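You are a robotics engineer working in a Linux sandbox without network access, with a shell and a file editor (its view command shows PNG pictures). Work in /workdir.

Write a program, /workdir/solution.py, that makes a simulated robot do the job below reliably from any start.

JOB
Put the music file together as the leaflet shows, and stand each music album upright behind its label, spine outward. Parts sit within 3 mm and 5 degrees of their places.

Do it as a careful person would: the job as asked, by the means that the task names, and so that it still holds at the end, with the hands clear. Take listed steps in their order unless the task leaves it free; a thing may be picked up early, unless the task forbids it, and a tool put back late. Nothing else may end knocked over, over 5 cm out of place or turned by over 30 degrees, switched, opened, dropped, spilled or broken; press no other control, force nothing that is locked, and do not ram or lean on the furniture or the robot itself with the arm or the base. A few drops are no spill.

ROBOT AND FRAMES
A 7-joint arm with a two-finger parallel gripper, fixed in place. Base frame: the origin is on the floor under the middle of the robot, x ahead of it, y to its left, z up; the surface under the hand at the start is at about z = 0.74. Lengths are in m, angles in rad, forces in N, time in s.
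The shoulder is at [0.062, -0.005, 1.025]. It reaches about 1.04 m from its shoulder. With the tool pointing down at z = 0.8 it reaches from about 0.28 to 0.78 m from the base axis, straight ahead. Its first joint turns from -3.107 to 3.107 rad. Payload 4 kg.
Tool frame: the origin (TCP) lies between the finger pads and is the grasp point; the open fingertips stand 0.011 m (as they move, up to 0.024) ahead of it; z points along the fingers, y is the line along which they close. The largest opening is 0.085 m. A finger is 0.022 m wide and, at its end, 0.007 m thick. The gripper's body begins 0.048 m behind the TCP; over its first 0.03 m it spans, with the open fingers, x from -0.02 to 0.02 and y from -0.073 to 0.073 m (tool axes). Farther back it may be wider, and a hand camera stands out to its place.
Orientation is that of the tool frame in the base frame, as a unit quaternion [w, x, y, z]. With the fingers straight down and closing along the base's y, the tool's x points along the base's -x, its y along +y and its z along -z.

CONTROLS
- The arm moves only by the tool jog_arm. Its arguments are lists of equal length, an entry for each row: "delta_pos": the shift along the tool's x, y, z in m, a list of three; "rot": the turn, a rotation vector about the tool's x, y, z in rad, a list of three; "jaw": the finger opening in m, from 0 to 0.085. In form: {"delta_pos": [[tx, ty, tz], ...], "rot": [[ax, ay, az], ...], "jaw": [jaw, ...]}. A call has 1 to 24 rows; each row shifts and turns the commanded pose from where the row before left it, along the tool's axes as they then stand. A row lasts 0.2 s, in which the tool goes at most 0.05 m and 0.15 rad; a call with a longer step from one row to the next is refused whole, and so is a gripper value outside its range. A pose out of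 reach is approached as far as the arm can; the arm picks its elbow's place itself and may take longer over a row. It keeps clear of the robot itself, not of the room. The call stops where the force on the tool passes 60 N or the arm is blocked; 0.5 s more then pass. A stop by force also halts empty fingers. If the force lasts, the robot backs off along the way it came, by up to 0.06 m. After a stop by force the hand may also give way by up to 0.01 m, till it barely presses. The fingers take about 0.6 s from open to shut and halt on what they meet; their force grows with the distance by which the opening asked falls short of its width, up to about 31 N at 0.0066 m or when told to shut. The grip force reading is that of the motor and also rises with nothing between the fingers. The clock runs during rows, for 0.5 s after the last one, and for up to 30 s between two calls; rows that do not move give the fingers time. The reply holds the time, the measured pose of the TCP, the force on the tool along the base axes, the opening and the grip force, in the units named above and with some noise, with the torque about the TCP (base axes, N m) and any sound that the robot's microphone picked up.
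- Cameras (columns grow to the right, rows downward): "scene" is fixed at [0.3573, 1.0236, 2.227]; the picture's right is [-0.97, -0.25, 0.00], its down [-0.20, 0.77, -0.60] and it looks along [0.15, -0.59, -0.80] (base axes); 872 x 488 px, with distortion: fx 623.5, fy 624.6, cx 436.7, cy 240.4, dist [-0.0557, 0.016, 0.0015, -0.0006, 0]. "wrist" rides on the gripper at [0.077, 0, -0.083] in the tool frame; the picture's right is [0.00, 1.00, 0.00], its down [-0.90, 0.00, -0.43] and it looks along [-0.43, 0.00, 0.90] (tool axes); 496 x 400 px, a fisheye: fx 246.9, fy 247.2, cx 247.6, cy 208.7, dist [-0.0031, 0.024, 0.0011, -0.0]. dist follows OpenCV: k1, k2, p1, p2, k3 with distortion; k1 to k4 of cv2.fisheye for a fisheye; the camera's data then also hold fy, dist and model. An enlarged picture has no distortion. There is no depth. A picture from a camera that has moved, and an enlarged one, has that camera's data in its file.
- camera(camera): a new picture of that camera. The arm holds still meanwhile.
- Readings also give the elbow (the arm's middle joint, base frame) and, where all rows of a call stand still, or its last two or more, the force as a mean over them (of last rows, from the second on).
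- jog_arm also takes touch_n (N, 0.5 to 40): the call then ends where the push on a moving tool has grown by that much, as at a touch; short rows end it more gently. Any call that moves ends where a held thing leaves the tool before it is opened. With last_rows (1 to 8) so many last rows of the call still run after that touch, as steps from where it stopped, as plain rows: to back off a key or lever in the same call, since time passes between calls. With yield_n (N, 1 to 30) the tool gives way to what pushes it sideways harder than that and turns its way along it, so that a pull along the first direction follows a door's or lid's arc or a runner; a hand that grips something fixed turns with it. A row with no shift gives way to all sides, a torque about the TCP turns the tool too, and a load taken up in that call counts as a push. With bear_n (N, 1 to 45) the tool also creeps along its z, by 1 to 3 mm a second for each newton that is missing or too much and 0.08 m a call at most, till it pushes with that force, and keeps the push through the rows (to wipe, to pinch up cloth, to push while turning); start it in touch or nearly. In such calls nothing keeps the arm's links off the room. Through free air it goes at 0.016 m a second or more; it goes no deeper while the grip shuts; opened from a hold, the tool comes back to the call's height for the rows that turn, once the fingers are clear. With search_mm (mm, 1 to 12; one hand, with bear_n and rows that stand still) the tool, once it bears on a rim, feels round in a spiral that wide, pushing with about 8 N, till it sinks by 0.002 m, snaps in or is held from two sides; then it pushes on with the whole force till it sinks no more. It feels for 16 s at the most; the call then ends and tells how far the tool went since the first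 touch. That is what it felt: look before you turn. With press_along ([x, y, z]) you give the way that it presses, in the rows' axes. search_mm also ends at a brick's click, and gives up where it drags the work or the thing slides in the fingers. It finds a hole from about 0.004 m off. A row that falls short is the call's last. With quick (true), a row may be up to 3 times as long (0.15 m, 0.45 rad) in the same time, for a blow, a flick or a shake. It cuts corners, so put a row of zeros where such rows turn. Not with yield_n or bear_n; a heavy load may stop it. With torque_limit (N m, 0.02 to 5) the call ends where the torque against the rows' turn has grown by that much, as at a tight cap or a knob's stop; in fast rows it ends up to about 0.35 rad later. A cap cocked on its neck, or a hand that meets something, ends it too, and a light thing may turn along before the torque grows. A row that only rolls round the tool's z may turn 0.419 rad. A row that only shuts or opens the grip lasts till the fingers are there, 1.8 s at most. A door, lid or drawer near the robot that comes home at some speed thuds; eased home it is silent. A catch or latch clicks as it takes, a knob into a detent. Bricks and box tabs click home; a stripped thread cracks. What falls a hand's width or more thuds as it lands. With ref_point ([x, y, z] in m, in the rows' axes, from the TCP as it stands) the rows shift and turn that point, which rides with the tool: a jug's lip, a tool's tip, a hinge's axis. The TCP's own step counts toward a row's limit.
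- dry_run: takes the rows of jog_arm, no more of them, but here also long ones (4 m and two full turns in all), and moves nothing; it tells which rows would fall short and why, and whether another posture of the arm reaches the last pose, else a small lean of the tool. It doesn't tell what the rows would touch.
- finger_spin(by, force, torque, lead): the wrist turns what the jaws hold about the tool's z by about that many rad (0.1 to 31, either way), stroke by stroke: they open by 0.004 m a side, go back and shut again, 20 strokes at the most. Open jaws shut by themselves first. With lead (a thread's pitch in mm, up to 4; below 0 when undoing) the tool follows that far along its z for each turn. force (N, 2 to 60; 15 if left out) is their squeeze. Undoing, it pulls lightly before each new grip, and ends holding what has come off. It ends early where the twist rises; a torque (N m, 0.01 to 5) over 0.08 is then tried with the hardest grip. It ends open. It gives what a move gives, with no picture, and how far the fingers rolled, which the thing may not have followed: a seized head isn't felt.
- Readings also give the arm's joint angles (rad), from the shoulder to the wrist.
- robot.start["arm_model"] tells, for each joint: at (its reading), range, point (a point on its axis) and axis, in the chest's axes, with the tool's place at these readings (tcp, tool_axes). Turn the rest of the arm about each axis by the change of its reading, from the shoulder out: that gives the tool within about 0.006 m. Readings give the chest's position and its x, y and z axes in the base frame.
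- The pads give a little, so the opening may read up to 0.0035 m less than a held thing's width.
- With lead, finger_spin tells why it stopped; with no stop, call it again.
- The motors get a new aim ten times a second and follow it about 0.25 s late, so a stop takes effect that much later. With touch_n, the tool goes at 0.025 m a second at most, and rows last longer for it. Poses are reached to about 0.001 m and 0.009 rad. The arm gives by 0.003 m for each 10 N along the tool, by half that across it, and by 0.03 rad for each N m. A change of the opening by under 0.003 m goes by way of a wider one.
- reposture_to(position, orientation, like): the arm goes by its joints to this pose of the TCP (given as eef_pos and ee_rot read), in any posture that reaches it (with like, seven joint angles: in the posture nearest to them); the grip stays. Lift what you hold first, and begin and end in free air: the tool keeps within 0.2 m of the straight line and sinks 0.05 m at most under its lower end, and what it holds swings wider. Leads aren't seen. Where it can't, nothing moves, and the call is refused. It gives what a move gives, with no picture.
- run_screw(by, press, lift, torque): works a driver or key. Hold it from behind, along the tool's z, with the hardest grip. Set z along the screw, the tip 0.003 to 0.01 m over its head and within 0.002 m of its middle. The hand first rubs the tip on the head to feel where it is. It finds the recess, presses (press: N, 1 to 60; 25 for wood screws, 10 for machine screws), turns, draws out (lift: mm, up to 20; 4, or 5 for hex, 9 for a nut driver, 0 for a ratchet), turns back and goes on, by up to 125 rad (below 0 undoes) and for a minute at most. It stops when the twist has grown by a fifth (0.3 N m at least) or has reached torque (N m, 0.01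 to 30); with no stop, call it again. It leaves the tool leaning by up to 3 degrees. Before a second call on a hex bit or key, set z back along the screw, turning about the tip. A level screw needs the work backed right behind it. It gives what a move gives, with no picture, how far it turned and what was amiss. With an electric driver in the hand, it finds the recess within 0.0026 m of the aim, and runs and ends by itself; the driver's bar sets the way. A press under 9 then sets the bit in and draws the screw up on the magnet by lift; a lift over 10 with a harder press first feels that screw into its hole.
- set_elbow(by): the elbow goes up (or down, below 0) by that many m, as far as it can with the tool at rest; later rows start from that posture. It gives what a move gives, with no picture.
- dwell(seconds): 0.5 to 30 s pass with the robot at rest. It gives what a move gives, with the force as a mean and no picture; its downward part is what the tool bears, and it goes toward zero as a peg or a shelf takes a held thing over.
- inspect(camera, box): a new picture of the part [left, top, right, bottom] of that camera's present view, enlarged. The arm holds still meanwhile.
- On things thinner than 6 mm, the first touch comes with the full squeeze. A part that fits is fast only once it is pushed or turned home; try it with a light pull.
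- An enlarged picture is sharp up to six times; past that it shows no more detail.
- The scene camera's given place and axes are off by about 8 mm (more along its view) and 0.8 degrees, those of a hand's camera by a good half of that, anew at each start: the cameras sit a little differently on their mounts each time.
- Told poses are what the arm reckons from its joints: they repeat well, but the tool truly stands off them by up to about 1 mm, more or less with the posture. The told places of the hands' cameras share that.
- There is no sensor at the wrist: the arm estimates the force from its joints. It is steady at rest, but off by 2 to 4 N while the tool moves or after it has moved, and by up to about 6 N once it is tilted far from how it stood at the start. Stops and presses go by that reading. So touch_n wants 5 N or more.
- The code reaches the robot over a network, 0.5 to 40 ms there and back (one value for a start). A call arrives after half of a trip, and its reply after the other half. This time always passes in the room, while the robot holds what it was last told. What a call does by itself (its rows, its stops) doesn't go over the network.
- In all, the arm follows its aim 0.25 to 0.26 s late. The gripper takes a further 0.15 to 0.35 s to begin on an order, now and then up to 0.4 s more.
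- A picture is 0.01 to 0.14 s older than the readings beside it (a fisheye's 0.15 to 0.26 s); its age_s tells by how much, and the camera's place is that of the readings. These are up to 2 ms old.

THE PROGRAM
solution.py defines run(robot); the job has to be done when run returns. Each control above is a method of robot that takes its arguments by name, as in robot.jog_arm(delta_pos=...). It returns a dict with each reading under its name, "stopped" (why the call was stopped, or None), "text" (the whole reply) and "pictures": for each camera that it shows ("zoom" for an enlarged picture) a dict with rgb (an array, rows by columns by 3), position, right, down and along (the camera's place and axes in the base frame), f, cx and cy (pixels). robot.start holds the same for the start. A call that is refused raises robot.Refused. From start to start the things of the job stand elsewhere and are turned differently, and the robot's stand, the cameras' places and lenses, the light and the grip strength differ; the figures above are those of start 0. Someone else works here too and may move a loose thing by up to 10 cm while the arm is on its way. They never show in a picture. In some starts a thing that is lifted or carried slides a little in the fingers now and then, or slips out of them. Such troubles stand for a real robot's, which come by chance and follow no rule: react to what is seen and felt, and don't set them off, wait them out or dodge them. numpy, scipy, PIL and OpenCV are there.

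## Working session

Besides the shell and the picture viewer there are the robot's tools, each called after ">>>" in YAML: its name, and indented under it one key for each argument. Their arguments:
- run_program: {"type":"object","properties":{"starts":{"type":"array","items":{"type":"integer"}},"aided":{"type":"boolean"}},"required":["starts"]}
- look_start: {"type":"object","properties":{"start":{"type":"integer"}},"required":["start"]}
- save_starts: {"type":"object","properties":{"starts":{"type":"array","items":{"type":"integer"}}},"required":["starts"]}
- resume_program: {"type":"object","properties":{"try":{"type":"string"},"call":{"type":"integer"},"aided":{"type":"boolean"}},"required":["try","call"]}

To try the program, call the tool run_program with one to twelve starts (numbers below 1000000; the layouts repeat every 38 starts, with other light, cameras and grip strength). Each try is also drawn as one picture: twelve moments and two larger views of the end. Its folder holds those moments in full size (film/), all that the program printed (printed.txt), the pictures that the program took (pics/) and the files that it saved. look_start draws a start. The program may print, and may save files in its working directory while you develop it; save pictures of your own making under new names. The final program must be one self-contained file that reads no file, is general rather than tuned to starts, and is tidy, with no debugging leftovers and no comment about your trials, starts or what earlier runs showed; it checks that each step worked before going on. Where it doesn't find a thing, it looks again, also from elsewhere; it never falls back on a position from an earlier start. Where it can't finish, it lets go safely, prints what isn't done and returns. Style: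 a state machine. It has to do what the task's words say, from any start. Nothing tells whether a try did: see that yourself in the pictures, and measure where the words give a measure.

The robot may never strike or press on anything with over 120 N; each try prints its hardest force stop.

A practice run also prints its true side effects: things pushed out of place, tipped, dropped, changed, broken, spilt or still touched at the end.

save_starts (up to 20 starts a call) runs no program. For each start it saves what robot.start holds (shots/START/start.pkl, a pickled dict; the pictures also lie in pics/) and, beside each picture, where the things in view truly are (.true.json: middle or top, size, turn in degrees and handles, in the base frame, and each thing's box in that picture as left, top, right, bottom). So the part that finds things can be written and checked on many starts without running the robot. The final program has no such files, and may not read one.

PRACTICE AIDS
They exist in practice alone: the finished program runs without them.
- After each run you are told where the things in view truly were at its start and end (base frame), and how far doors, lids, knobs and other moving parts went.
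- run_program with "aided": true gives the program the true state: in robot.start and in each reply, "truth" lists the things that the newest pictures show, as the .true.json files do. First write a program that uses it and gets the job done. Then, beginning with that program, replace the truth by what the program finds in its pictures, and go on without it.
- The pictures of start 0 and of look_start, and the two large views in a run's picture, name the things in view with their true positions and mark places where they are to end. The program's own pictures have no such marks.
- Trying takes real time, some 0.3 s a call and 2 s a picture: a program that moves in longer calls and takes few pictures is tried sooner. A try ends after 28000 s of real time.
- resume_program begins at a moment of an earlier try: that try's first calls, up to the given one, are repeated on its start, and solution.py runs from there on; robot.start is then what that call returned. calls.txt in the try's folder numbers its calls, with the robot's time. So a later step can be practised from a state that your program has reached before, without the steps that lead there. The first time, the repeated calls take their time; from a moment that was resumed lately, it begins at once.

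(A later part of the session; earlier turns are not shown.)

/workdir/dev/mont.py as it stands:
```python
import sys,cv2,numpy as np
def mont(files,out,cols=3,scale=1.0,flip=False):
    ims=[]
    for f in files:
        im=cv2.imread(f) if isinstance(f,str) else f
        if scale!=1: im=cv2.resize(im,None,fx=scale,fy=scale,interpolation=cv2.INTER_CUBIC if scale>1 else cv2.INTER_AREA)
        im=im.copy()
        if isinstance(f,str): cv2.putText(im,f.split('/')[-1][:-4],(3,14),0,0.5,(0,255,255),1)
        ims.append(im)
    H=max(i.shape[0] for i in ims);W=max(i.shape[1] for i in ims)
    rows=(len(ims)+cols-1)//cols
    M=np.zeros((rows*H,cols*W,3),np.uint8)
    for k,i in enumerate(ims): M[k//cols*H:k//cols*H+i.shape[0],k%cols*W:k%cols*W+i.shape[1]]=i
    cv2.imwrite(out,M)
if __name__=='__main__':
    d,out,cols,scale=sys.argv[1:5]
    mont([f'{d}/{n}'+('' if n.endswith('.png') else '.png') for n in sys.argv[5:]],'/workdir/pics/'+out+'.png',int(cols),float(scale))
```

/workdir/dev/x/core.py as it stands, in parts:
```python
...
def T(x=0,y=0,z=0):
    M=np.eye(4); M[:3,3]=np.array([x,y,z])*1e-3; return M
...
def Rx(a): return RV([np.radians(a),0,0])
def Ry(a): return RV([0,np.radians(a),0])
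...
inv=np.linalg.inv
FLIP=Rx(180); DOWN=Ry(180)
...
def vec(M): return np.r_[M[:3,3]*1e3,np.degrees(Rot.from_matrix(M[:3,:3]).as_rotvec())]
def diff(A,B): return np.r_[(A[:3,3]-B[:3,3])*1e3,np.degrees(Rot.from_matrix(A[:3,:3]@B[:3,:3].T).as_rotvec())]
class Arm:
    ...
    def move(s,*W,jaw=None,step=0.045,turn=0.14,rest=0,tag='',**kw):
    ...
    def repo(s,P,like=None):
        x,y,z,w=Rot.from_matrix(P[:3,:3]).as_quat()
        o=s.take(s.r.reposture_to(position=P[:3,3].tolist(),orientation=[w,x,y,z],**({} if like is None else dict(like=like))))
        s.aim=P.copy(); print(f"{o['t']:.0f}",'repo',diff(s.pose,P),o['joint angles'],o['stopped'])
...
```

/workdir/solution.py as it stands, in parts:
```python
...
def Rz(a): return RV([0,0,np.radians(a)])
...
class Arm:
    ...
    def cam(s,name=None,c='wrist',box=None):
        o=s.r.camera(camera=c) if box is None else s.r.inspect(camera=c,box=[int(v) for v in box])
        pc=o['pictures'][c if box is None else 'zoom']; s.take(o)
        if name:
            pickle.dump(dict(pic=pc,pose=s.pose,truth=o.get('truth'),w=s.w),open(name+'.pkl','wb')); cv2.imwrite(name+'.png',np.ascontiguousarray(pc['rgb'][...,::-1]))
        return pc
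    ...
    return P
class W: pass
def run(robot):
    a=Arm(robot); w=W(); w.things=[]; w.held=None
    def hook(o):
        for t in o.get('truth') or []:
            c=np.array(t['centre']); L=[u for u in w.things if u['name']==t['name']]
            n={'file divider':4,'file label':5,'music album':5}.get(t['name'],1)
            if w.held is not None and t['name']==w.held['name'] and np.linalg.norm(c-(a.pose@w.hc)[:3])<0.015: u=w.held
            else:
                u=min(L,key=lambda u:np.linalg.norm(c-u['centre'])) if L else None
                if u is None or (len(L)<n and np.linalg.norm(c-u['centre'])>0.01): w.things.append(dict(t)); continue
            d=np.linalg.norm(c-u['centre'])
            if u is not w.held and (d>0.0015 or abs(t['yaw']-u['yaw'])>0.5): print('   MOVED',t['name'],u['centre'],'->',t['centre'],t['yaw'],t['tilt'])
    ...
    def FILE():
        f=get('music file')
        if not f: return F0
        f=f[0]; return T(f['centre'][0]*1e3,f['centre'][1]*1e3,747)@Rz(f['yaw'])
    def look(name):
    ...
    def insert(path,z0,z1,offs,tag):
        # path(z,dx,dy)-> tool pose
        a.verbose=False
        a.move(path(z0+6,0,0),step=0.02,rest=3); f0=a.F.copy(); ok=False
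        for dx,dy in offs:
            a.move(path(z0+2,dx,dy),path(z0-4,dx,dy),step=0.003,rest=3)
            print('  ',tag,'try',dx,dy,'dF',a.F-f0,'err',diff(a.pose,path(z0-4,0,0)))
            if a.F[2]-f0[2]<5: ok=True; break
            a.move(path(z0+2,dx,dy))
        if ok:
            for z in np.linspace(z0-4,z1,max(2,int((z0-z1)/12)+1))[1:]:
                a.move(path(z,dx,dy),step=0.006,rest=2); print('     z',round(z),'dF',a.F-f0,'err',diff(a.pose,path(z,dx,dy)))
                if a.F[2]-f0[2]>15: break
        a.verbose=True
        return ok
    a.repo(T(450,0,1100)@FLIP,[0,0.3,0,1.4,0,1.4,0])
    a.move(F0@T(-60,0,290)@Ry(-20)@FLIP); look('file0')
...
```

```bash
cd /workdir; ls runs; grep -v "MOVED file div" runs/010_start0/printed.txt | head -50 | cut -c1-230
```

```text
002_start1
004_start0
005_start0
006_start0
007_start0
008_start0
009_start0
010_start0
9 repo [-0.2   0.1  -0.1  -0.23  0.23 -0.11] [-0.051, 0.188, -0.061, 1.475, 0.014, 1.482, -0.014] None
10  [ 564.    0. 1037.] err [ 0.1   0.4  -0.2   0.13  0.42 -0.09] F [-0.9 -1.2 -2.8] w 0.0853 j [-0.05  0.25 -0.06  1.66  0.02  0.89 -0.02] r 0.499
   seen 1 16 file [624.   0. 747.   0.   0. -90.]
13 over [ 627.  338. 1001.] err [ 0.    0.1  -0.5  -0.31 -0.06 -0.27] F [ 0.4 -1.5 -0.9] w 0.0239 j [ 0.58  0.73 -0.05  0.96  0.2   1.24 -0.67] r 0.655
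   seen 0 16 file [624.   0. 747.   0.   0. -90.]
16 at [627. 338. 881.] err [ 0.4  -0.1   0.   -0.1  -0.17 -0.13] F [-1.1  0.1 -0.2] w 0.0239 j [ 0.57  0.82 -0.07  1.19  0.25  0.93 -0.74] r 0.614
0.0041
18 lift [617. 338. 916.] err [ 0.   -0.2  -0.1  -0.1  -0.06 -0.13] F [-1.3 -0.4 -3.7] w 0.0041 j [ 0.58  0.77 -0.07  1.18  0.25  1.   -0.74] r 0.616
20 lift2 [ 557.  338. 1051.] err [-0.7   0.6   0.   -0.1  -0.06 -0.13] F [ 0.8 -0.7 -2.6] w 0.0041 j [ 0.64  0.56 -0.08  1.11  0.23  1.28 -0.75] r 0.629
   seen 0 16 file [624.   0. 747.   0.   0. -90.]
23 carry [ 616.  -43. 1050.] err [-0.2   1.    0.1   0.01 -0.06 -0.11] F [ 0.1  0.3 -2. ] w 0.0041 j [-0.12  0.41 -0.05  1.35 -0.    1.11  0.08] r 0.575
   seen 1 16 file [624.   0. 747.   0.   0. -90.]
25 hover [ 616.  -83. 1025.] err [-0.6   0.7  -0.5   0.01 -0.06 -0.11] F [-0.5  0.4 -1.7] w 0.0041 j [-0.2   0.44 -0.04  1.4  -0.03  1.04  0.17] r 0.566
   seen 1 16 file [624.   0. 747.   0.   0. -90.]
   panel try 0 0 dF [-2.96  0.48 11.  ] err [ 0.4   0.2   7.7  -0.21 -0.87 -0.14]
   panel try 1 0 dF [-2.22  0.05  8.87] err [ 0.2  -0.5   7.8   0.01 -0.98 -0.11]
   panel try -1 0 dF [-2.37 -1.37  9.36] err [ 0.    1.    7.7  -0.33 -0.87 -0.16]
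   panel try 0 1 dF [-3.2   0.09 12.11] err [ 0.4   0.5   7.7  -0.21 -0.87 -0.14]
   panel try 0 -1 dF [-0.38  0.01 10.12] err [-0.7   0.2   7.5  -0.21 -1.21 -0.14]
   panel try 1 1 dF [-2.95 -0.54 11.41] err [ 0.7  -0.6   7.6  -0.1  -0.87 -0.13]
   panel try -1 -1 dF [-2.55 -0.39 11.41] err [-1.6   1.1   7.2  -0.21 -0.98 -0.14]
   panel try 1 -1 dF [-3.76 -0.55 11.58] err [-1.2  -0.3   7.4   0.01 -0.74 -0.11]
   panel try -1 1 dF [-2.92 -1.53 10.57] err [ 1.    1.    7.2  -0.21 -0.98 -0.14]
   panel try 2 0 dF [-3.12 -0.4  11.05] err [ 0.   -0.9   7.2   0.   -0.87  0.  ]
   panel try -2 0 dF [-2.61 -1.11 10.91] err [-0.8   1.4   7.4  -0.42 -0.98 -0.29]
{'name': 'mirror panel', 'centre': [0.625, -0.081, 0.968], 'size': [0.155, 0.004, 0.16], 'yaw': 0.0, 'tilt': 1, 'foot_top_z': [0.886, 1.049]}
   MOVED mirror panel [0.625, -0.081, 0.968] -> [0.406, -0.077, 0.835] 3.0 82
   MOVED mirror panel [0.406, -0.077, 0.835] -> [0.276, -0.065, 0.118] -172.0 169
   TEXT ['heard: thud']
57 up [ 613.  -81. 1074.] err [-0.3   0.   -0.1   0.03  0.07 -0.23] F [-0.4 -1.1 -0.8] w 0.02 j [-0.2   0.41 -0.04  1.28 -0.03  1.19  0.17] r 0.590
{'name': 'mirror panel', 'centre': [0.276, -0.065, 0.118], 'size': [0.155, 0.004, 0.16], 'yaw': -172.0, 'tilt': 169, 'foot_top_z': [0.028, 0.209]}
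   MOVED mirror panel [0.276, -0.065, 0.118] -> [0.424, 0.064, 0.002] 113.0 90
   TEXT ['heard: thud']
60  [ 624.   60. 1047.] err [-0.3   1.    0.1  -0.44 -0.08  0.01] F [-0.7 -1.7 -0.4] w 0.02 j [ 0.44  0.72  0.37  0.9   0.11  1.62 -1.72] r 0.666
   seen 1 16 file [624.   0. 747.   0.   0. -90.]
64 over [ 640.  179. 1002.] err [-0.1   0.2  -0.4  -0.02  0.19  0.11] F [-0.7  0.6 -1.5] w 0.02 j [ 0.3   0.52 -0.1   1.36  0.22  0.94 -0.47] r 0.573
   seen 0 16 file [624.   0. 747.   0.   0. -90.]
67 at [640. 179. 872.] err [-0.2   0.5   0.2   0.11  0.08  0.02] F [ 0.1  0.1 -0.6] w 0.02 j [ 0.33  0.67 -0.04  1.57  0.27  0.6  -0.56] r 0.525
0.0041
69 lift [635. 179. 907.] err [-0.4   0.8   0.4   0.13  0.08 -0.09] F [ 0.7 -0.8 -0.9] w 0.0041 j [ 0.33  0.61 -0.06  1.54  0.25  0.68 -0.54] r 0.531
70 lift2 [ 610.  179. 1032.] err [-1.    0.7  -0.4   0.11  0.19  0.02] F [-1.  -1.5 -3.6] w 0.0041 j [ 0.32  0.43 -0.09  1.41  0.2   0.99 -0.48] r 0.564
73 carry [ 576.   24. 1032.] err [-0.6   0.7   0.2  -0.04 -0.    0.  ] F [-1.1 -0.4 -1.7] w 0.0041 j [ 0.44  0.57  0.36  1.21  0.16  1.44 -1.73] r 0.609
   SLID [-5.42  1.3  -8.02] -179.0 15
74 hover [576.   4. 966.] err [-1.4  -3.    3.3   0.05  0.47  0.33] F [-4.5 -5.9  6.5] w 0.0043 j [ 0.41  0.6   0.36  1.36  0.15  1.26 -1.72] r 0.575
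   seen 1 16 file [624.   0. 747.   0.   0. -90.]
   SLID [-3.27 -0.04 -3.4 ] -179.0 21
   SLID [-0.95 -0.19 -3.06] -179.0 27
   MOVED music file [0.624, 0.0, 0.818] -> [0.624, 0.002, 0.82] -90.0 2
   div front try 0 0 dF [ 0.71 -1.13  1.77] err [-1.7  -3.1   2.7  -0.03  0.39  0.34]
   SLID [-1.51  0.05 -5.05] -179.0 33
```

View /workdir/runs/010_start0/film.png

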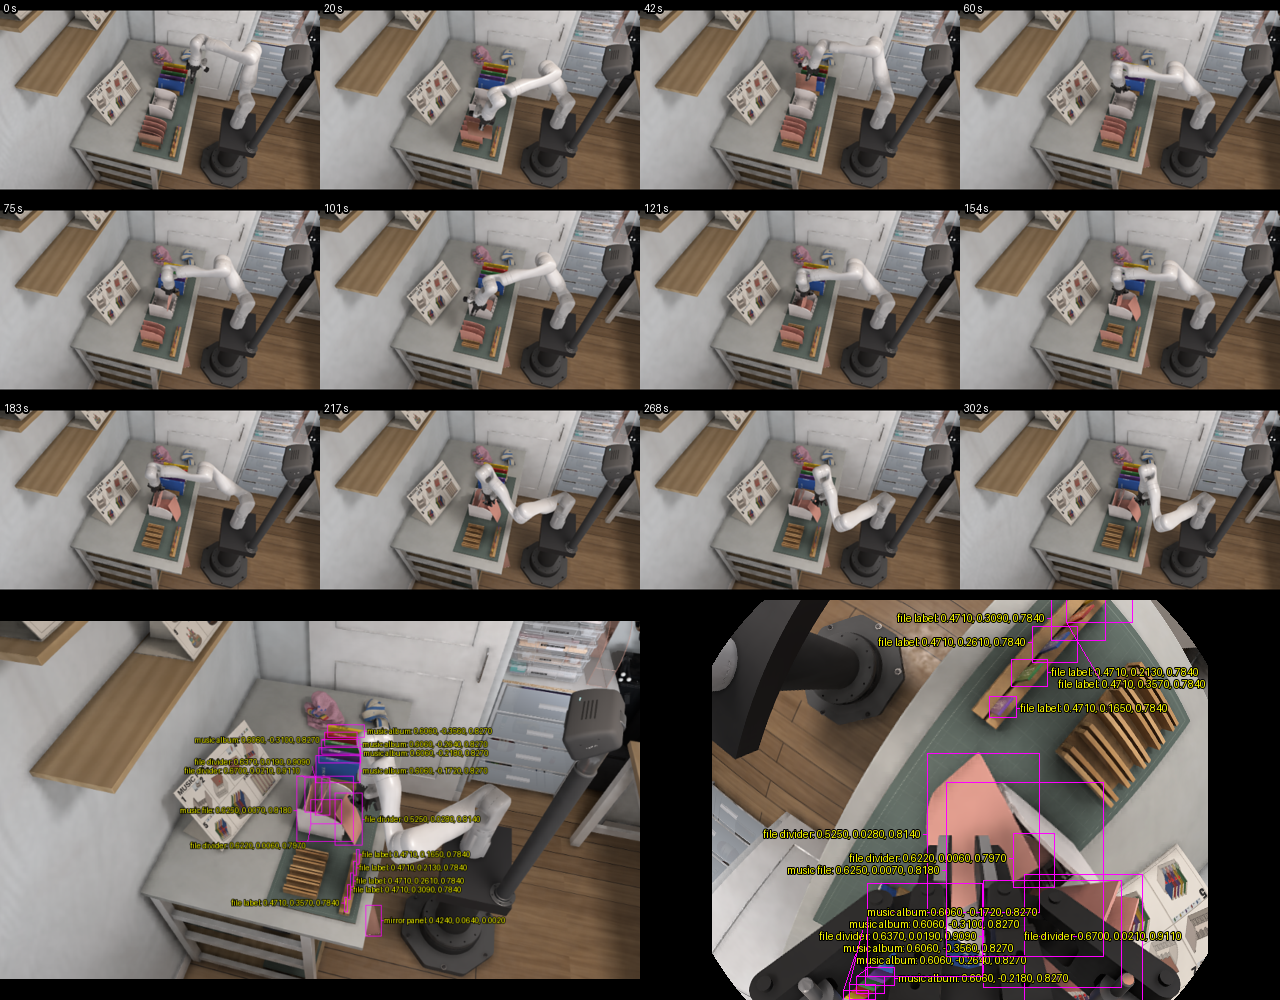

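```bash
cd /workdir; python3 - <<'E'
s=open('solution.py').read()
s=s.replace("Rz(f['yaw'])","Rz(f['yaw']+90)")
s=s.replace("        a.verbose=True\n        return ok","        a.verbose=True\n        if not ok: a.cam('fail'); a.cam('fails','scene'); raise SystemExit\n        return ok")
s=s.replace("def run(robot):","def run(robot):\n    try: run_(robot)\n    except SystemExit: print('gave up')\ndef run_(robot):")
open('solution.py','w').write(s)
open('dev/x/exp1.py','w').write(s[s.index('class W: pass'):])
E
```

```text
(no output)
```

>>> run_program:
  starts: [0]
  aided: true

```text
start 0: the program ran to its end; ended at 167 s after 124 calls; force stops 16, the hardest at 75 N; side effects: file mirror is still touched; file divider is still touched; picture: runs/011_start0/film.png
truly, at the start (base frame, m): mirror panel middle [0.635, 0.338, 0.833], turned 0.0 degrees; file divider middle [0.635, 0.299, 0.815], turned -90.0 degrees; file divider middle [0.635, 0.259, 0.815], turned -90.0 degrees; file divider middle [0.635, 0.219, 0.815], turned -90.0 degrees; file divider middle [0.635, 0.179, 0.815], turned -90.0 degrees; file label middle [0.47, 0.212, 0.784], turned -90.0 degrees; music album middle [0.605, -0.265, 0.827], turned -90.0 degrees; file label middle [0.47, 0.356, 0.784], turned -90.0 degrees; music album middle [0.605, -0.357, 0.827], turned -90.0 degrees; file label middle [0.47, 0.164, 0.784], turned -90.0 degrees; music album middle [0.605, -0.219, 0.827], turned -90.0 degrees; file label middle [0.47, 0.308, 0.784], turned -90.0 degrees; music album middle [0.605, -0.311, 0.827], turned -90.0 degrees; file label middle [0.47, 0.26, 0.784], turned -90.0 degrees; music album middle [0.605, -0.173, 0.827], turned -90.0 degrees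; music file middle [0.624, 0.0, 0.818], turned -90.0 degrees
truly, at the end (base frame, m): mirror panel middle [0.657, -0.03, 0.857], turned 8.0 degrees; file divider middle [0.636, 0.298, 0.815], turned -90.0 degrees; file divider middle [0.63, 0.006, 0.906], turned -89.0 degrees; file divider middle [0.642, 0.002, 0.85], turned -84.0 degrees; file divider middle [0.631, -0.011, 0.831], turned -84.0 degrees; file label middle [0.471, 0.212, 0.784], turned -90.0 degrees; music album middle [0.606, -0.265, 0.827], turned -90.0 degrees; file label middle [0.471, 0.356, 0.784], turned -90.0 degrees; music album middle [0.606, -0.357, 0.827], turned -90.0 degrees; file label middle [0.471, 0.164, 0.784], turned -90.0 degrees; music album middle [0.606, -0.219, 0.827], turned -90.0 degrees; file label middle [0.471, 0.308, 0.784], turned -90.0 degrees; music album middle [0.606, -0.311, 0.827], turned -90.0 degrees; file label middle [0.471, 0.26, 0.784], turned -90.0 degrees; music album middle [0.606, -0.173, 0.827], turned -90.0 degrees; music file middle [0.632, 0.002, 0.818], turned -92.0 degrees
] -> [0.643, 0.002, 0.85] -84.0 43
   MOVED file divider [0.643, 0.002, 0.85] -> [0.632, -0.011, 0.831] -83.0 47
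   MOVED mirror panel [0.657, -0.029, 0.857] -> [0.657, -0.028, 0.857] 9.0 40
   SLID [-0.18  2.76 -0.08] -89.0 18
   MOVED file divider [0.632, -0.011, 0.831] -> [0.643, 0.002, 0.85] -84.0 43
   MOVED file divider [0.643, 0.002, 0.85] -> [0.631, -0.011, 0.831] -83.0 47
160  [638.  19. 947.] err [ 3.41  1.6  10.4  -0.19 -1.2   0.34] F [-3.66 -6.22 32.04] w 0.0125 j [ 0.07  0.48  0.04  1.59  0.02  0.7  -0.09] r 0.517
   div front try -1 1 dF [-2.4   3.6  21.73] err [ 2.45  2.63 10.4  -0.19 -1.2   0.34]
   MOVED mirror panel [0.657, -0.028, 0.857] -> [0.656, -0.028, 0.857] 10.0 40
   MOVED file divider [0.631, -0.011, 0.831] -> [0.642, 0.002, 0.85] -84.0 43
   MOVED file divider [0.642, 0.002, 0.85] -> [0.631, -0.011, 0.831] -84.0 47
   MOVED file divider [0.631, -0.011, 0.831] -> [0.642, 0.002, 0.85] -84.0 42
   MOVED file divider [0.642, 0.002, 0.85] -> [0.631, -0.011, 0.831] -84.0 47
163  [639.  20. 947.] err [ 1.58  2.83  9.5   0.05 -1.09  0.27] F [-4.09 -4.53 42.46] w 0.0136 j [ 0.08  0.48  0.04  1.59  0.02  0.7  -0.09] r 0.518
   div front try 0 2 dF [-2.83  5.29 32.15] err [ 1.65  4.83  9.5   0.05 -1.09  0.27]
   MOVED file divider [0.631, -0.011, 0.831] -> [0.642, 0.002, 0.85] -84.0 42
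   MOVED file divider [0.642, 0.002, 0.85] -> [0.631, -0.011, 0.831] -84.0 47
   MOVED mirror panel [0.656, -0.026, 0.856] -> [0.656, -0.03, 0.857] 8.0 39
   SLID [-1.6  -2.77  0.49] -89.0 16
   MOVED file divider [0.631, -0.011, 0.831] -> [0.642, 0.001, 0.85] -84.0 42
   MOVED file divider [0.642, 0.001, 0.85] -> [0.631, -0.011, 0.831] -84.0 46
STOP  stopped in row 7: the arm was blocked (hand on something outside); the commanded pose is now the measured one
166  [639.  16. 947.] err [ 1.92  0.03 12.2  -1.55 -1.06  0.1 ] F [-7.39  3.31 54.47] w 0.0104 j [ 0.09  0.48  0.05  1.59  0.04  0.71 -0.1 ] r 0.518
   div front try 0 -2 dF [-6.13 13.13 44.16] err [ 1.85 -1.97 12.2  -1.55 -1.06  0.1 ]
   MOVED file divider [0.631, -0.011, 0.831] -> [0.642, 0.002, 0.85] -84.0 42
   MOVED file divider [0.642, 0.002, 0.85] -> [0.631, -0.011, 0.831] -84.0 46
   MOVED file divider [0.631, -0.011, 0.831] -> [0.642, 0.002, 0.85] -84.0 42
   MOVED file divider [0.642, 0.002, 0.85] -> [0.631, -0.011, 0.831] -84.0 46
   MOVED file divider [0.631, -0.011, 0.831] -> [0.642, 0.002, 0.85] -84.0 42
   MOVED file divider [0.642, 0.002, 0.85] -> [0.631, -0.011, 0.831] -84.0 46
gave up
```

```bash
cd /workdir; grep -v "MOVED file div" runs/011_start0/printed.txt | sed -n '12,50p' | cut -c1-210
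```

```text
   seen 1 16 file [624.   0. 747.   0.   0.   0.]
26 hover [ 707.   -8. 1025.] err [-0.2   1.1   0.6  -0.13  0.22  0.19] F [ 0.  -0.2 -1.6] w 0.0041 j [-0.23  0.99 -0.5   0.41  0.16  1.78  1.54] r 0.716
   seen 1 16 file [624.   0. 747.   0.   0.   0.]
   panel try 0 0 dF [ 0.15 -1.17  5.91] err [-0.4  -0.7   4.2   0.52 -0.08 -0.01]
   panel try 1 0 dF [-0.01 -1.4   4.93] err [ 0.3   0.    3.6   0.61 -0.33  0.04]
   SLID [ 5.09 -0.05 -0.94] 90.0 10
     z 121 dF [ 0.73 -3.86  7.18] err [ 0.1  -3.4   5.6   0.36 -0.38 -0.21]
   SLID [ 2.91  0.13 -0.16] 90.0 17
   MOVED music file [0.624, 0.001, 0.819] -> [0.624, 0.007, 0.824] -90.0 5
     z 109 dF [-0.2  -3.81  5.88] err [-0.1  -2.1   4.8   0.27 -0.46 -0.22]
   SLID [ 3.49  0.11 -2.16] 90.0 25
     z 97 dF [ 0.17 -4.04  8.62] err [-0.2  -2.9   5.9   0.27 -0.46 -0.22]
   SLID [ 2.76 -0.75 -1.52] 90.0 32
   MOVED music file [0.624, 0.008, 0.825] -> [0.625, 0.006, 0.824] -90.0 5
39  [708.  -8. 960.] err [ 0.5  -5.    9.9   0.03 -0.54 -0.23] F [-0.61 -6.29 11.41] w 0.0041 j [-0.28  0.98 -0.51  0.65  0.15  1.57  1.55] r 0.692
     z 85 dF [-0.24 -6.21 13.47] err [ 0.5  -5.    9.9   0.03 -0.54 -0.23]
   SLID [ 2.95  0.47 -3.02] 91.0 40
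   MOVED music file [0.625, 0.006, 0.824] -> [0.626, 0.002, 0.821] -88.0 3
40  [708.  -8. 948.] err [ 1.7  -8.6  13.6  -0.7  -1.11 -0.23] F [ -0.29 -15.36  26.57] w 0.0041 j [-0.29  0.97 -0.5   0.68  0.16  1.53  1.56] r 0.688
     z 72 dF [  0.08 -15.28  28.63] err [ 1.7  -8.6  13.6  -0.7  -1.11 -0.23]
{'name': 'mirror panel', 'centre': [0.71, 0.006, 0.925], 'size': [0.155, 0.004, 0.16], 'yaw': 91.0, 'tilt': 40, 'foot_top_z': [0.814, 1.036]}
   MOVED mirror panel [0.71, 0.006, 0.925] -> [0.71, -0.001, 0.924] 90.0 42
   MOVED music file [0.626, 0.002, 0.821] -> [0.626, -0.001, 0.818] -88.0 0
   MOVED mirror panel [0.71, -0.001, 0.924] -> [0.706, -0.002, 0.922] 93.0 44
44 up [ 706.  -17. 1021.] err [ -1.    14.8  -23.5    0.73   1.68   0.3 ] F [ 0.9 -1.  -1.2] w 0.02 j [-0.24  0.98 -0.5   0.54  0.15  1.68  1.54] r 0.709
{'name': 'mirror panel', 'centre': [0.706, -0.002, 0.922], 'size': [0.155, 0.004, 0.16], 'yaw': 93.0, 'tilt': 44, 'foot_top_z': [0.811, 1.033]}
   MOVED mirror panel [0.706, -0.002, 0.922] -> [0.632, 0.012, 0.839] 52.0 55
46  [ 566.   -3. 1047.] err [-0.24 -1.11 -0.3   0.1  -0.17  0.11] F [-0.8  0.4 -0.6] w 0.02 j [-0.17  0.25 -0.19  1.64  0.04  0.91  0.02] r 0.506
   seen 1 16 file [626.  -1. 747.   0.   0.   2.]
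49 over [ 640.  179. 1002.] err [-0.4  -0.5   0.6  -0.04  0.08  0.23] F [-0.6 -0.6 -0.7] w 0.02 j [ 0.27  0.52 -0.14  1.37  0.24  0.94 -0.49] r 0.573
   seen 0 16 file [626.  -1. 747.   0.   0.   2.]
52 at [640. 179. 872.] err [ 0.   -1.2   0.2  -0.04  0.08  0.23] F [-0.8 -0.8 -0.2] w 0.02 j [ 0.31  0.67 -0.08  1.57  0.3   0.6  -0.58] r 0.525
0.0041
54 lift [635. 179. 907.] err [ 0.1  -1.3   0.3  -0.04 -0.04  0.23] F [ 0.1 -0.5 -1.6] w 0.0041 j [ 0.28  0.61 -0.12  1.54  0.3   0.68 -0.58] r 0.531
56 lift2 [ 610.  179. 1032.] err [-0.9  -1.2  -0.3  -0.04  0.19  0.23] F [ 0.5 -0.4 -2.7] w 0.0041 j [ 0.28  0.44 -0.16  1.41  0.24  0.99 -0.51] r 0.564
   MOVED mirror panel [0.631, 0.012, 0.839] -> [0.641, -0.065, 0.866] 17.0 57
57 carry [ 604.  -50. 1032.] err [-0.99 -1.71  0.4   0.14 -0.17 -0.11] F [-1.3  0.5 -1.8] w 0.0041 j [-0.26  0.35 -0.18  1.54  0.02  0.9   0.13] r 0.530
   MOVED mirror panel [0.641, -0.065, 0.866] -> [0.649, -0.063, 0.868] 18.0 52
58 hover [624. -49. 966.] err [ 4.02  3.   35.1  -0.44 -2.96  0.12] F [-7.9  5.6 43.1] w 0.0041 j [-0.22  0.41 -0.16  1.58  0.04  0.76  0.1 ] r 0.514
```

```bash
cd /workdir; python3 dev/mont.py runs/011_start0 m0 3 1 p1 p3 p4 p5 p6 d02
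```

```text
(no output)
```

View /workdir/pics/m0.png

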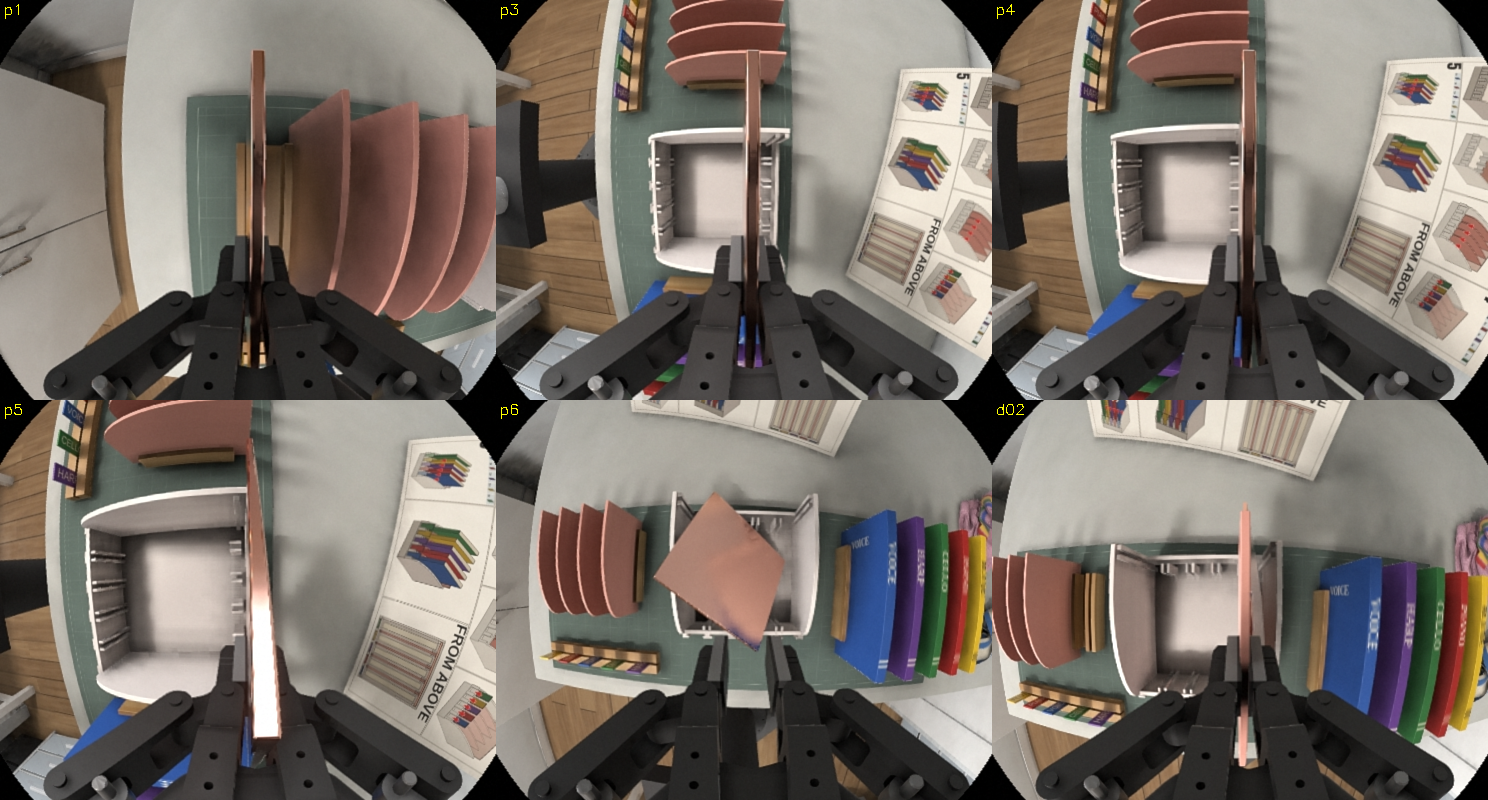

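```bash
cd /workdir; cat dev/x/core.py - > solution.py <<'E'
def run(robot):
    a=Arm(robot); a.verbose=False
    a.repo(T(450,0,1100)@FLIP,[0,0.3,0,1.4,0,1.4,0])
    for name,P0 in (('A',T(630.3,20.2,1000.4)@Ry(-20)@FLIP),('B',T(690,-8,1010)@Rz(90)@Ry(-15)@FLIP)):
        a.move(P0,rest=3); print(name,diff(a.pose,P0))
        for ax in range(3):
            out=[]
            for v in list(np.arange(0,3.1,0.25))+list(np.arange(2.75,-0.1,-0.25)):
                d=np.zeros(3); d[ax]=v; a.move(T(*d)@P0,rest=3); out.append(diff(a.pose,P0))
            out=np.array(out); print('axis',ax); 
            for k in range(3): print('  ',' '.join('%.1f'%v for v in out[:,k]))
        out=[]
        for v in np.arange(0,-12.1,-1):
            a.move(T(0,0,v)@P0,rest=2); out.append(np.r_[diff(a.pose,T(0,0,v)@P0),a.F,a.o['moment']])
        print(np.array(out))
        a.move(P0,rest=3); out=[]
        for v in list(np.arange(0,1.55,0.125))+list(np.arange(1.375,-0.1,-0.125)):
            a.move(P0@Rx(v),rest=3); o=a.cam() if False else None; out.append(vec(inv(P0)@a.pose))
        out=np.array(out); print('rot')
        for k in range(6): print('  ',' '.join('%.1f'%v for v in out[:,k]))
    print(a.o['text'])
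E
```

```text
(no output)
```

>>> run_program:
  starts: [0]
  aided: true

```text
start 0: the program ran to its end; ended at 313 s after 231 calls; force stops 0; side effects: none; picture: runs/012_start0/film.png
truly, at the start (base frame, m): mirror panel middle [0.635, 0.338, 0.833], turned 0.0 degrees; file divider middle [0.635, 0.299, 0.815], turned -90.0 degrees; file divider middle [0.635, 0.259, 0.815], turned -90.0 degrees; file divider middle [0.635, 0.219, 0.815], turned -90.0 degrees; file divider middle [0.635, 0.179, 0.815], turned -90.0 degrees; file label middle [0.47, 0.212, 0.784], turned -90.0 degrees; music album middle [0.605, -0.265, 0.827], turned -90.0 degrees; file label middle [0.47, 0.356, 0.784], turned -90.0 degrees; music album middle [0.605, -0.357, 0.827], turned -90.0 degrees; file label middle [0.47, 0.164, 0.784], turned -90.0 degrees; music album middle [0.605, -0.219, 0.827], turned -90.0 degrees; file label middle [0.47, 0.308, 0.784], turned -90.0 degrees; music album middle [0.605, -0.311, 0.827], turned -90.0 degrees; file label middle [0.47, 0.26, 0.784], turned -90.0 degrees; music album middle [0.605, -0.173, 0.827], turned -90.0 degrees; music file middle [0.624, 0.0, 0.818], turned -90.0 degrees
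truly, at the end (base frame, m): mirror panel middle [0.635, 0.338, 0.833], turned 0.0 degrees; file divider middle [0.635, 0.299, 0.815], turned -90.0 degrees; file divider middle [0.635, 0.259, 0.815], turned -90.0 degrees; file divider middle [0.635, 0.219, 0.815], turned -90.0 degrees; file divider middle [0.635, 0.179, 0.815], turned -90.0 degrees; file label middle [0.47, 0.212, 0.784], turned -90.0 degrees; music album middle [0.605, -0.265, 0.827], turned -90.0 degrees; file label middle [0.47, 0.356, 0.784], turned -90.0 degrees; music album middle [0.605, -0.357, 0.827], turned -90.0 degrees; file label middle [0.47, 0.164, 0.784], turned -90.0 degrees; music album middle [0.605, -0.219, 0.827], turned -90.0 degrees; file label middle [0.47, 0.308, 0.784], turned -90.0 degrees; music album middle [0.605, -0.311, 0.827], turned -90.0 degrees; file label middle [0.47, 0.26, 0.784], turned -90.0 degrees; music album middle [0.605, -0.173, 0.827], turned -90.0 degrees; music file middle [0.624, 0.0, 0.818], turned -90.0 degrees
-0.4 -0.4 -0.4 0.3 0.3 0.3 0.4 0.4 0.4 0.4 0.4 0.5 0.5
axis 2
   0.4 0.4 0.4 0.4 0.4 0.4 0.4 0.4 0.4 0.3 0.3 0.3 0.3 0.3 0.3 0.3 0.3 0.3 0.3 0.3 0.3 0.6 0.6 0.6 0.6
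   1.1 1.0 1.2 1.1 1.1 0.9 0.9 0.9 0.9 0.9 0.9 0.9 0.9 0.9 0.9 0.9 0.9 1.1 1.1 1.1 1.1 1.0 1.0 1.0 1.0
   0.5 0.5 0.9 0.9 0.9 2.1 2.0 2.0 2.0 2.9 2.8 2.8 2.8 2.8 2.8 2.8 2.8 2.0 2.0 2.0 2.0 0.8 0.8 0.8 0.8
[[ 0.6   1.    0.8   0.27  0.04 -0.32  0.44 -0.83 -1.48  0.21  0.06 -0.12]
 [ 0.2   1.    0.9   0.27  0.04 -0.32  0.7  -0.69 -1.08  0.19  0.   -0.01]
 [ 0.3   1.    0.9   0.27  0.04 -0.32  0.33  0.04 -1.05  0.04  0.03 -0.03]
 [ 0.2   0.9   0.7   0.27  0.04 -0.32  0.1   0.22 -0.79  0.01 -0.04 -0.04]
 [ 0.3   1.    0.7   0.27  0.04 -0.32  0.12 -0.12 -1.16  0.05 -0.04 -0.03]
 [ 0.2   0.9   0.9   0.27  0.04 -0.32  0.2   0.54 -1.04  0.01  0.03  0.01]
 [ 0.5   1.    0.8   0.27  0.04 -0.32 -0.41  0.84 -0.86 -0.03 -0.11 -0.01]
 [ 0.4   0.9   0.7   0.27  0.04 -0.32 -0.41  0.84 -0.85  0.05 -0.15  0.01]
 [ 0.3   1.2   0.7   0.27  0.04 -0.32 -0.53  0.07 -0.59  0.11 -0.22 -0.06]
 [ 0.4   0.7   0.8   0.27  0.04 -0.32 -0.92 -1.11 -1.21  0.3  -0.34 -0.04]
 [ 0.4   0.8   0.6   0.27  0.04 -0.32 -0.66 -1.09 -1.02  0.26 -0.28 -0.05]
 [ 0.3   0.9   0.8   0.27  0.04 -0.32 -1.03 -0.42 -0.6   0.1  -0.25  0.03]
 [ 0.6   1.1   0.6   0.27  0.04 -0.32 -0.25 -0.69 -0.53  0.18 -0.08  0.  ]]
rot
   0.5 -0.0 0.1 0.1 0.4 0.4 0.4 0.3 0.4 0.4 0.4 0.3 0.4 0.3 0.4 0.5 0.4 0.4 0.4 0.4 0.4 0.4 0.4 0.4 0.4
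   -0.0 -0.1 -0.1 -0.1 -0.0 -0.0 -0.0 -0.0 -0.0 0.1 0.1 0.1 -0.0 -0.0 -0.0 -0.0 -0.1 -0.1 -0.1 -0.1 -0.2 -0.2 -0.2 -0.2 -0.3
   0.0 0.1 0.1 0.1 0.0 0.0 0.0 -0.0 0.0 0.0 0.0 -0.0 -0.2 -0.1 -0.2 -0.2 -0.2 -0.2 -0.2 -0.2 -0.2 -0.2 -0.2 -0.2 -0.2
   -0.0 0.2 0.2 0.2 0.6 0.6 0.6 0.6 0.6 1.2 1.1 1.1 1.5 1.5 1.5 1.5 1.0 1.0 1.0 1.0 0.5 0.5 0.5 0.5 -0.0
   0.3 0.2 0.2 0.2 0.1 0.1 0.1 0.1 0.1 0.0 -0.0 -0.0 -0.1 -0.1 -0.1 -0.1 -0.1 -0.1 -0.1 -0.1 0.1 0.1 0.1 0.1 0.3
   0.3 0.0 0.0 0.0 0.2 0.2 0.2 0.2 0.2 0.3 0.3 0.3 0.1 0.1 0.1 0.1 -0.1 -0.1 -0.1 -0.1 -0.3 -0.3 -0.3 -0.3 0.2
t: 312.7
eef_pos: [0.6897, -0.0077, 1.0103]
ee_rot: [-0.094, 0.702, 0.699, 0.094]
contact_force: [-0.3, -0.7, -1.7]
mean force: [-0.32, -0.68, -1.53]
moment: [0.19, 0.03, 0.1]
gripper_width: 0.0853
grip_force: 0.1
joint angles: [-0.286, 0.913, -0.506, 0.648, 0.127, 1.634, 1.538]
elbow: [0.376, -0.099, 1.2838]
joints allow a turn about the tool's z of: [4.887, -1.571]
chest position: [0.0001, -0.0, 1.0249]
chest axes: [[1.0, 0.0, 0.0], [0.0, 1.0, 0.0], [0.0, 0.0, 1.0]]
```

```bash
cd /workdir; cat runs/012_start0/printed.txt | cut -c1-200
```

```text
8 repo [-0.3  -0.7   0.   -0.11  0.11 -0.11] [-0.051, 0.187, -0.058, 1.477, 0.012, 1.48, -0.009] None
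A [ 0.3  -0.2   0.    0.13  0.08 -0.09]
axis 0
   0.3 0.3 0.3 0.3 1.2 1.3 1.3 1.3 2.1 2.0 2.0 2.0 2.0 2.0 2.0 2.0 2.0 1.2 1.3 1.3 1.3 1.3 0.1 0.1 0.1
   -0.1 -0.1 -0.1 -0.1 0.0 0.0 -0.1 0.0 0.1 0.1 0.1 0.1 0.1 0.1 0.1 0.1 0.1 -0.1 -0.1 -0.1 -0.1 -0.1 -0.3 -0.4 -0.3
   -0.1 0.0 0.0 0.0 -0.2 -0.1 -0.1 -0.1 -0.2 -0.1 -0.1 -0.1 -0.1 -0.1 -0.1 -0.1 -0.1 0.0 -0.1 -0.1 -0.1 -0.1 -0.1 -0.2 -0.2
axis 1
   0.1 0.1 -0.1 -0.1 -0.1 -0.4 -0.4 -0.4 -0.4 0.6 0.6 0.6 0.1 0.1 0.3 0.3 0.3 0.3 0.3 -0.3 -0.3 -0.3 -0.3 -0.3 0.2
   -0.4 -0.3 0.6 0.6 0.6 1.5 1.5 1.5 1.5 2.8 2.8 2.8 3.7 3.7 2.7 2.7 2.8 2.8 2.7 1.7 1.7 1.7 1.7 1.7 0.7
   -0.2 -0.2 0.0 -0.1 -0.1 -0.2 -0.3 -0.3 -0.2 -0.2 -0.1 -0.1 0.1 -0.1 -0.1 0.0 0.0 0.0 0.0 0.1 0.1 0.1 0.1 0.1 -0.2
axis 2
   0.2 0.2 0.2 0.1 0.1 0.1 0.1 0.1 -0.1 -0.1 -0.1 -0.1 -0.2 -0.2 0.0 0.0 -0.1 0.0 0.1 0.1 0.1 0.1 0.1 -0.1 -0.1
   0.7 0.7 0.7 0.6 0.6 0.6 0.6 0.6 0.8 0.8 0.8 0.8 0.9 1.0 0.9 0.9 0.9 0.9 0.7 0.7 0.7 0.7 0.7 0.8 0.8
   -0.1 -0.1 -0.1 1.0 0.9 0.9 0.9 0.9 2.1 2.0 2.0 2.0 3.1 3.0 1.9 2.0 1.9 1.9 1.2 1.3 1.3 1.3 1.3 0.0 0.1
[[-0.1   0.8   0.1   0.13 -0.04 -0.09 -0.42 -0.68 -0.66  0.1  -0.06  0.03]
 [-0.1   0.9   0.    0.13  0.08 -0.09 -0.72 -0.28 -0.6   0.04 -0.12  0.07]
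 [ 0.1   0.9   0.    0.13  0.08 -0.09 -0.41 -0.49 -0.73  0.05 -0.19 -0.02]
 [ 0.    0.7  -0.2   0.13  0.08 -0.09 -0.65 -0.36 -0.66  0.01 -0.13 -0.05]
 [-0.2   0.8  -0.2   0.13  0.08 -0.09 -0.49 -0.36 -0.47  0.13 -0.12 -0.11]
 [ 0.    1.    0.1   0.13 -0.04 -0.09 -0.51 -0.32 -0.44 -0.04 -0.07 -0.11]
 [ 0.    1.    1.    0.13 -0.04 -0.09 -0.61  0.43 -0.1   0.02 -0.03 -0.08]
 [ 0.    0.8   0.5   0.13  0.08 -0.09 -0.72 -0.04 -0.28 -0.01 -0.09 -0.11]
 [ 0.5   0.9   0.3   0.13  0.08 -0.09 -1.09 -0.1  -0.61 -0.04 -0.16  0.03]
 [ 0.2   0.9   0.1   0.13  0.08 -0.09 -0.48  0.04 -0.04 -0.08 -0.03  0.04]
 [ 0.1   1.2   0.2   0.13  0.08 -0.09  0.11  0.35 -0.48 -0.13  0.    0.02]
 [ 0.3   1.2   0.1   0.13  0.08 -0.09  0.15  0.42 -0.93  0.04  0.03  0.02]
 [ 0.3   1.2   1.2   0.13 -0.04 -0.09  0.18  0.1  -0.96  0.03  0.05  0.02]]
rot
   0.0 0.0 -0.0 -0.0 -0.0 1.0 1.0 1.1 1.1 0.4 0.4 0.4 0.4 0.4 0.4 0.4 0.4 0.4 0.4 0.5 0.5 0.5 0.5 0.5 0.5
   -1.0 -1.0 -1.0 -1.0 -1.0 -1.1 -1.1 -1.0 -1.1 -1.4 -1.3 -1.3 -1.2 -1.2 -1.3 -1.3 -1.3 -1.3 -1.3 -0.9 -0.9 -0.9 -1.0 -0.9 -0.9
   -0.3 -0.3 -0.2 -0.2 -0.2 -0.1 -0.2 -0.1 -0.1 -1.2 -1.1 -1.1 -1.0 -1.1 -1.2 -1.1 -1.2 -1.2 -1.1 -1.0 -1.0 -1.0 -1.0 -0.6 -0.6
   0.1 0.1 0.1 0.1 0.1 0.5 0.5 0.6 0.6 1.2 1.2 1.2 1.6 1.6 1.2 1.2 1.2 1.2 1.2 0.7 0.7 0.7 0.5 0.1 0.1
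   0.0 0.0 0.0 0.0 0.0 -0.2 -0.2 -0.2 -0.2 0.0 0.0 0.0 -0.1 -0.1 0.1 0.1 0.1 0.1 0.1 0.2 0.2 0.2 0.1 0.0 0.0
   0.1 0.1 0.1 0.1 0.1 0.3 0.3 -0.2 -0.2 -0.1 -0.1 -0.1 0.1 0.1 -0.1 -0.1 -0.1 -0.1 -0.1 -0.2 -0.2 -0.2 0.2 0.1 0.1
B [-0.1   0.5   0.3   0.27  0.04 -0.32]
axis 0
   -0.1 -0.1 -0.1 1.0 1.0 1.0 1.0 1.0 1.6 1.6 1.6 2.6 2.6 2.6 2.6 2.6 1.8 1.8 1.8 1.8 0.9 0.9 0.9 0.9 0.9
   0.5 0.5 0.5 0.8 0.8 0.8 0.8 0.8 0.7 0.8 0.7 1.2 1.2 1.2 1.2 1.2 0.7 0.7 0.7 0.7 0.4 0.4 0.4 0.4 0.4
   0.4 0.4 0.4 0.2 0.3 0.3 0.3 0.3 0.8 0.7 0.7 0.8 0.8 0.8 0.8 0.8 0.8 0.7 0.7 0.7 1.0 0.9 0.9 0.9 0.9
axis 1
   0.9 0.9 0.5 0.5 0.5 0.5 0.2 0.2 0.2 0.2 0.2 0.1 0.1 0.1 0.1 -0.1 -0.1 0.3 0.3 0.3 0.3 0.3 0.4 0.4 0.4
   0.4 0.4 1.6 1.6 1.6 1.6 2.4 2.5 2.4 2.5 2.4 3.3 3.3 3.3 3.3 2.9 2.9 1.8 1.8 1.8 1.8 1.8 1.1 1.0 1.1
   0.9 0.9 0.7 0.6 0.6 0.6 0.9 0.8 0.8 0.8 0.8 -0.3 -0.4 -0.4 -0.4 0.3 0.3 0.3 0.4 0.4 0.4 0.4 0.4 0.5 0.5
axis 2
   0.4 0.4 0.4 0.4 0.4 0.4 0.4 0.4 0.4 0.3 0.3 0.3 0.3 0.3 0.3 0.3 0.3 0.3 0.3 0.3 0.3 0.6 0.6 0.6 0.6
   1.1 1.0 1.2 1.1 1.1 0.9 0.9 0.9 0.9 0.9 0.9 0.9 0.9 0.9 0.9 0.9 0.9 1.1 1.1 1.1 1.1 1.0 1.0 1.0 1.0
   0.5 0.5 0.9 0.9 0.9 2.1 2.0 2.0 2.0 2.9 2.8 2.8 2.8 2.8 2.8 2.8 2.8 2.0 2.0 2.0 2.0 0.8 0.8 0.8 0.8
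[[ 0.6   1.    0.8   0.27  0.04 -0.32  0.44 -0.83 -1.48  0.21  0.06 -0.12]
 [ 0.2   1.    0.9   0.27  0.04 -0.32  0.7  -0.69 -1.08  0.19  0.   -0.01]
 [ 0.3   1.    0.9   0.27  0.04 -0.32  0.33  0.04 -1.05  0.04  0.03 -0.03]
 [ 0.2   0.9   0.7   0.27  0.04 -0.32  0.1   0.22 -0.79  0.01 -0.04 -0.04]
 [ 0.3   1.    0.7   0.27  0.04 -0.32  0.12 -0.12 -1.16  0.05 -0.04 -0.03]
 [ 0.2   0.9   0.9   0.27  0.04 -0.32  0.2   0.54 -1.04  0.01  0.03  0.01]
 [ 0.5   1.    0.8   0.27  0.04 -0.32 -0.41  0.84 -0.86 -0.03 -0.11 -0.01]
 [ 0.4   0.9   0.7   0.27  0.04 -0.32 -0.41  0.84 -0.85  0.05 -0.15  0.01]
 [ 0.3   1.2   0.7   0.27  0.04 -0.32 -0.53  0.07 -0.59  0.11 -0.22 -0.06]
 [ 0.4   0.7   0.8   0.27  0.04 -0.32 -0.92 -1.11 -1.21  0.3  -0.34 -0.04]
 [ 0.4   0.8   0.6   0.27  0.04 -0.32 -0.66 -1.09 -1.02  0.26 -0.28 -0.05]
 [ 0.3   0.9   0.8   0.27  0.04 -0.32 -1.03 -0.42 -0.6   0.1  -0.25  0.03]
 [ 0.6   1.1   0.6   0.27  0.04 -0.32 -0.25 -0.69 -0.53  0.18 -0.08  0.  ]]
rot
   0.5 -0.0 0.1 0.1 0.4 0.4 0.4 0.3 0.4 0.4 0.4 0.3 0.4 0.3 0.4 0.5 0.4 0.4 0.4 0.4 0.4 0.4 0.4 0.4 0.4
   -0.0 -0.1 -0.1 -0.1 -0.0 -0.0 -0.0 -0.0 -0.0 0.1 0.1 0.1 -0.0 -0.0 -0.0 -0.0 -0.1 -0.1 -0.1 -0.1 -0.2 -0.2 -0.2 -0.2 -0.3
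   0.0 0.1 0.1 0.1 0.0 0.0 0.0 -0.0 0.0 0.0 0.0 -0.0 -0.2 -0.1 -0.2 -0.2 -0.2 -0.2 -0.2 -0.2 -0.2 -0.2 -0.2 -0.2 -0.2
   -0.0 0.2 0.2 0.2 0.6 0.6 0.6 0.6 0.6 1.2 1.1 1.1 1.5 1.5 1.5 1.5 1.0 1.0 1.0 1.0 0.5 0.5 0.5 0.5 -0.0
   0.3 0.2 0.2 0.2 0.1 0.1 0.1 0.1 0.1 0.0 -0.0 -0.0 -0.1 -0.1 -0.1 -0.1 -0.1 -0.1 -0.1 -0.1 0.1 0.1 0.1 0.1 0.3
   0.3 0.0 0.0 0.0 0.2 0.2 0.2 0.2 0.2 0.3 0.3 0.3 0.1 0.1 0.1 0.1 -0.1 -0.1 -0.1 -0.1 -0.3 -0.3 -0.3 -0.3 0.2
t: 312.7
eef_pos: [0.6897, -0.0077, 1.0103]
ee_rot: [-0.094, 0.702, 0.699, 0.094]
contact_force: [-0.3, -0.7, -1.7]
mean force: [-0.32, -0.68, -1.53]
moment: [0.19, 0.03, 0.1]
gripper_width: 0.0853
grip_force: 0.1
joint angles: [-0.286, 0.913, -0.506, 0.648, 0.127, 1.634, 1.538]
elbow: [0.376, -0.099, 1.2838]
joints allow a turn about the tool's z of: [4.887, -1.571]
chest position: [0.0001, -0.0, 1.0249]
chest axes: [[1.0, 0.0, 0.0], [0.0, 1.0, 0.0], [0.0, 0.0, 1.0]]
```

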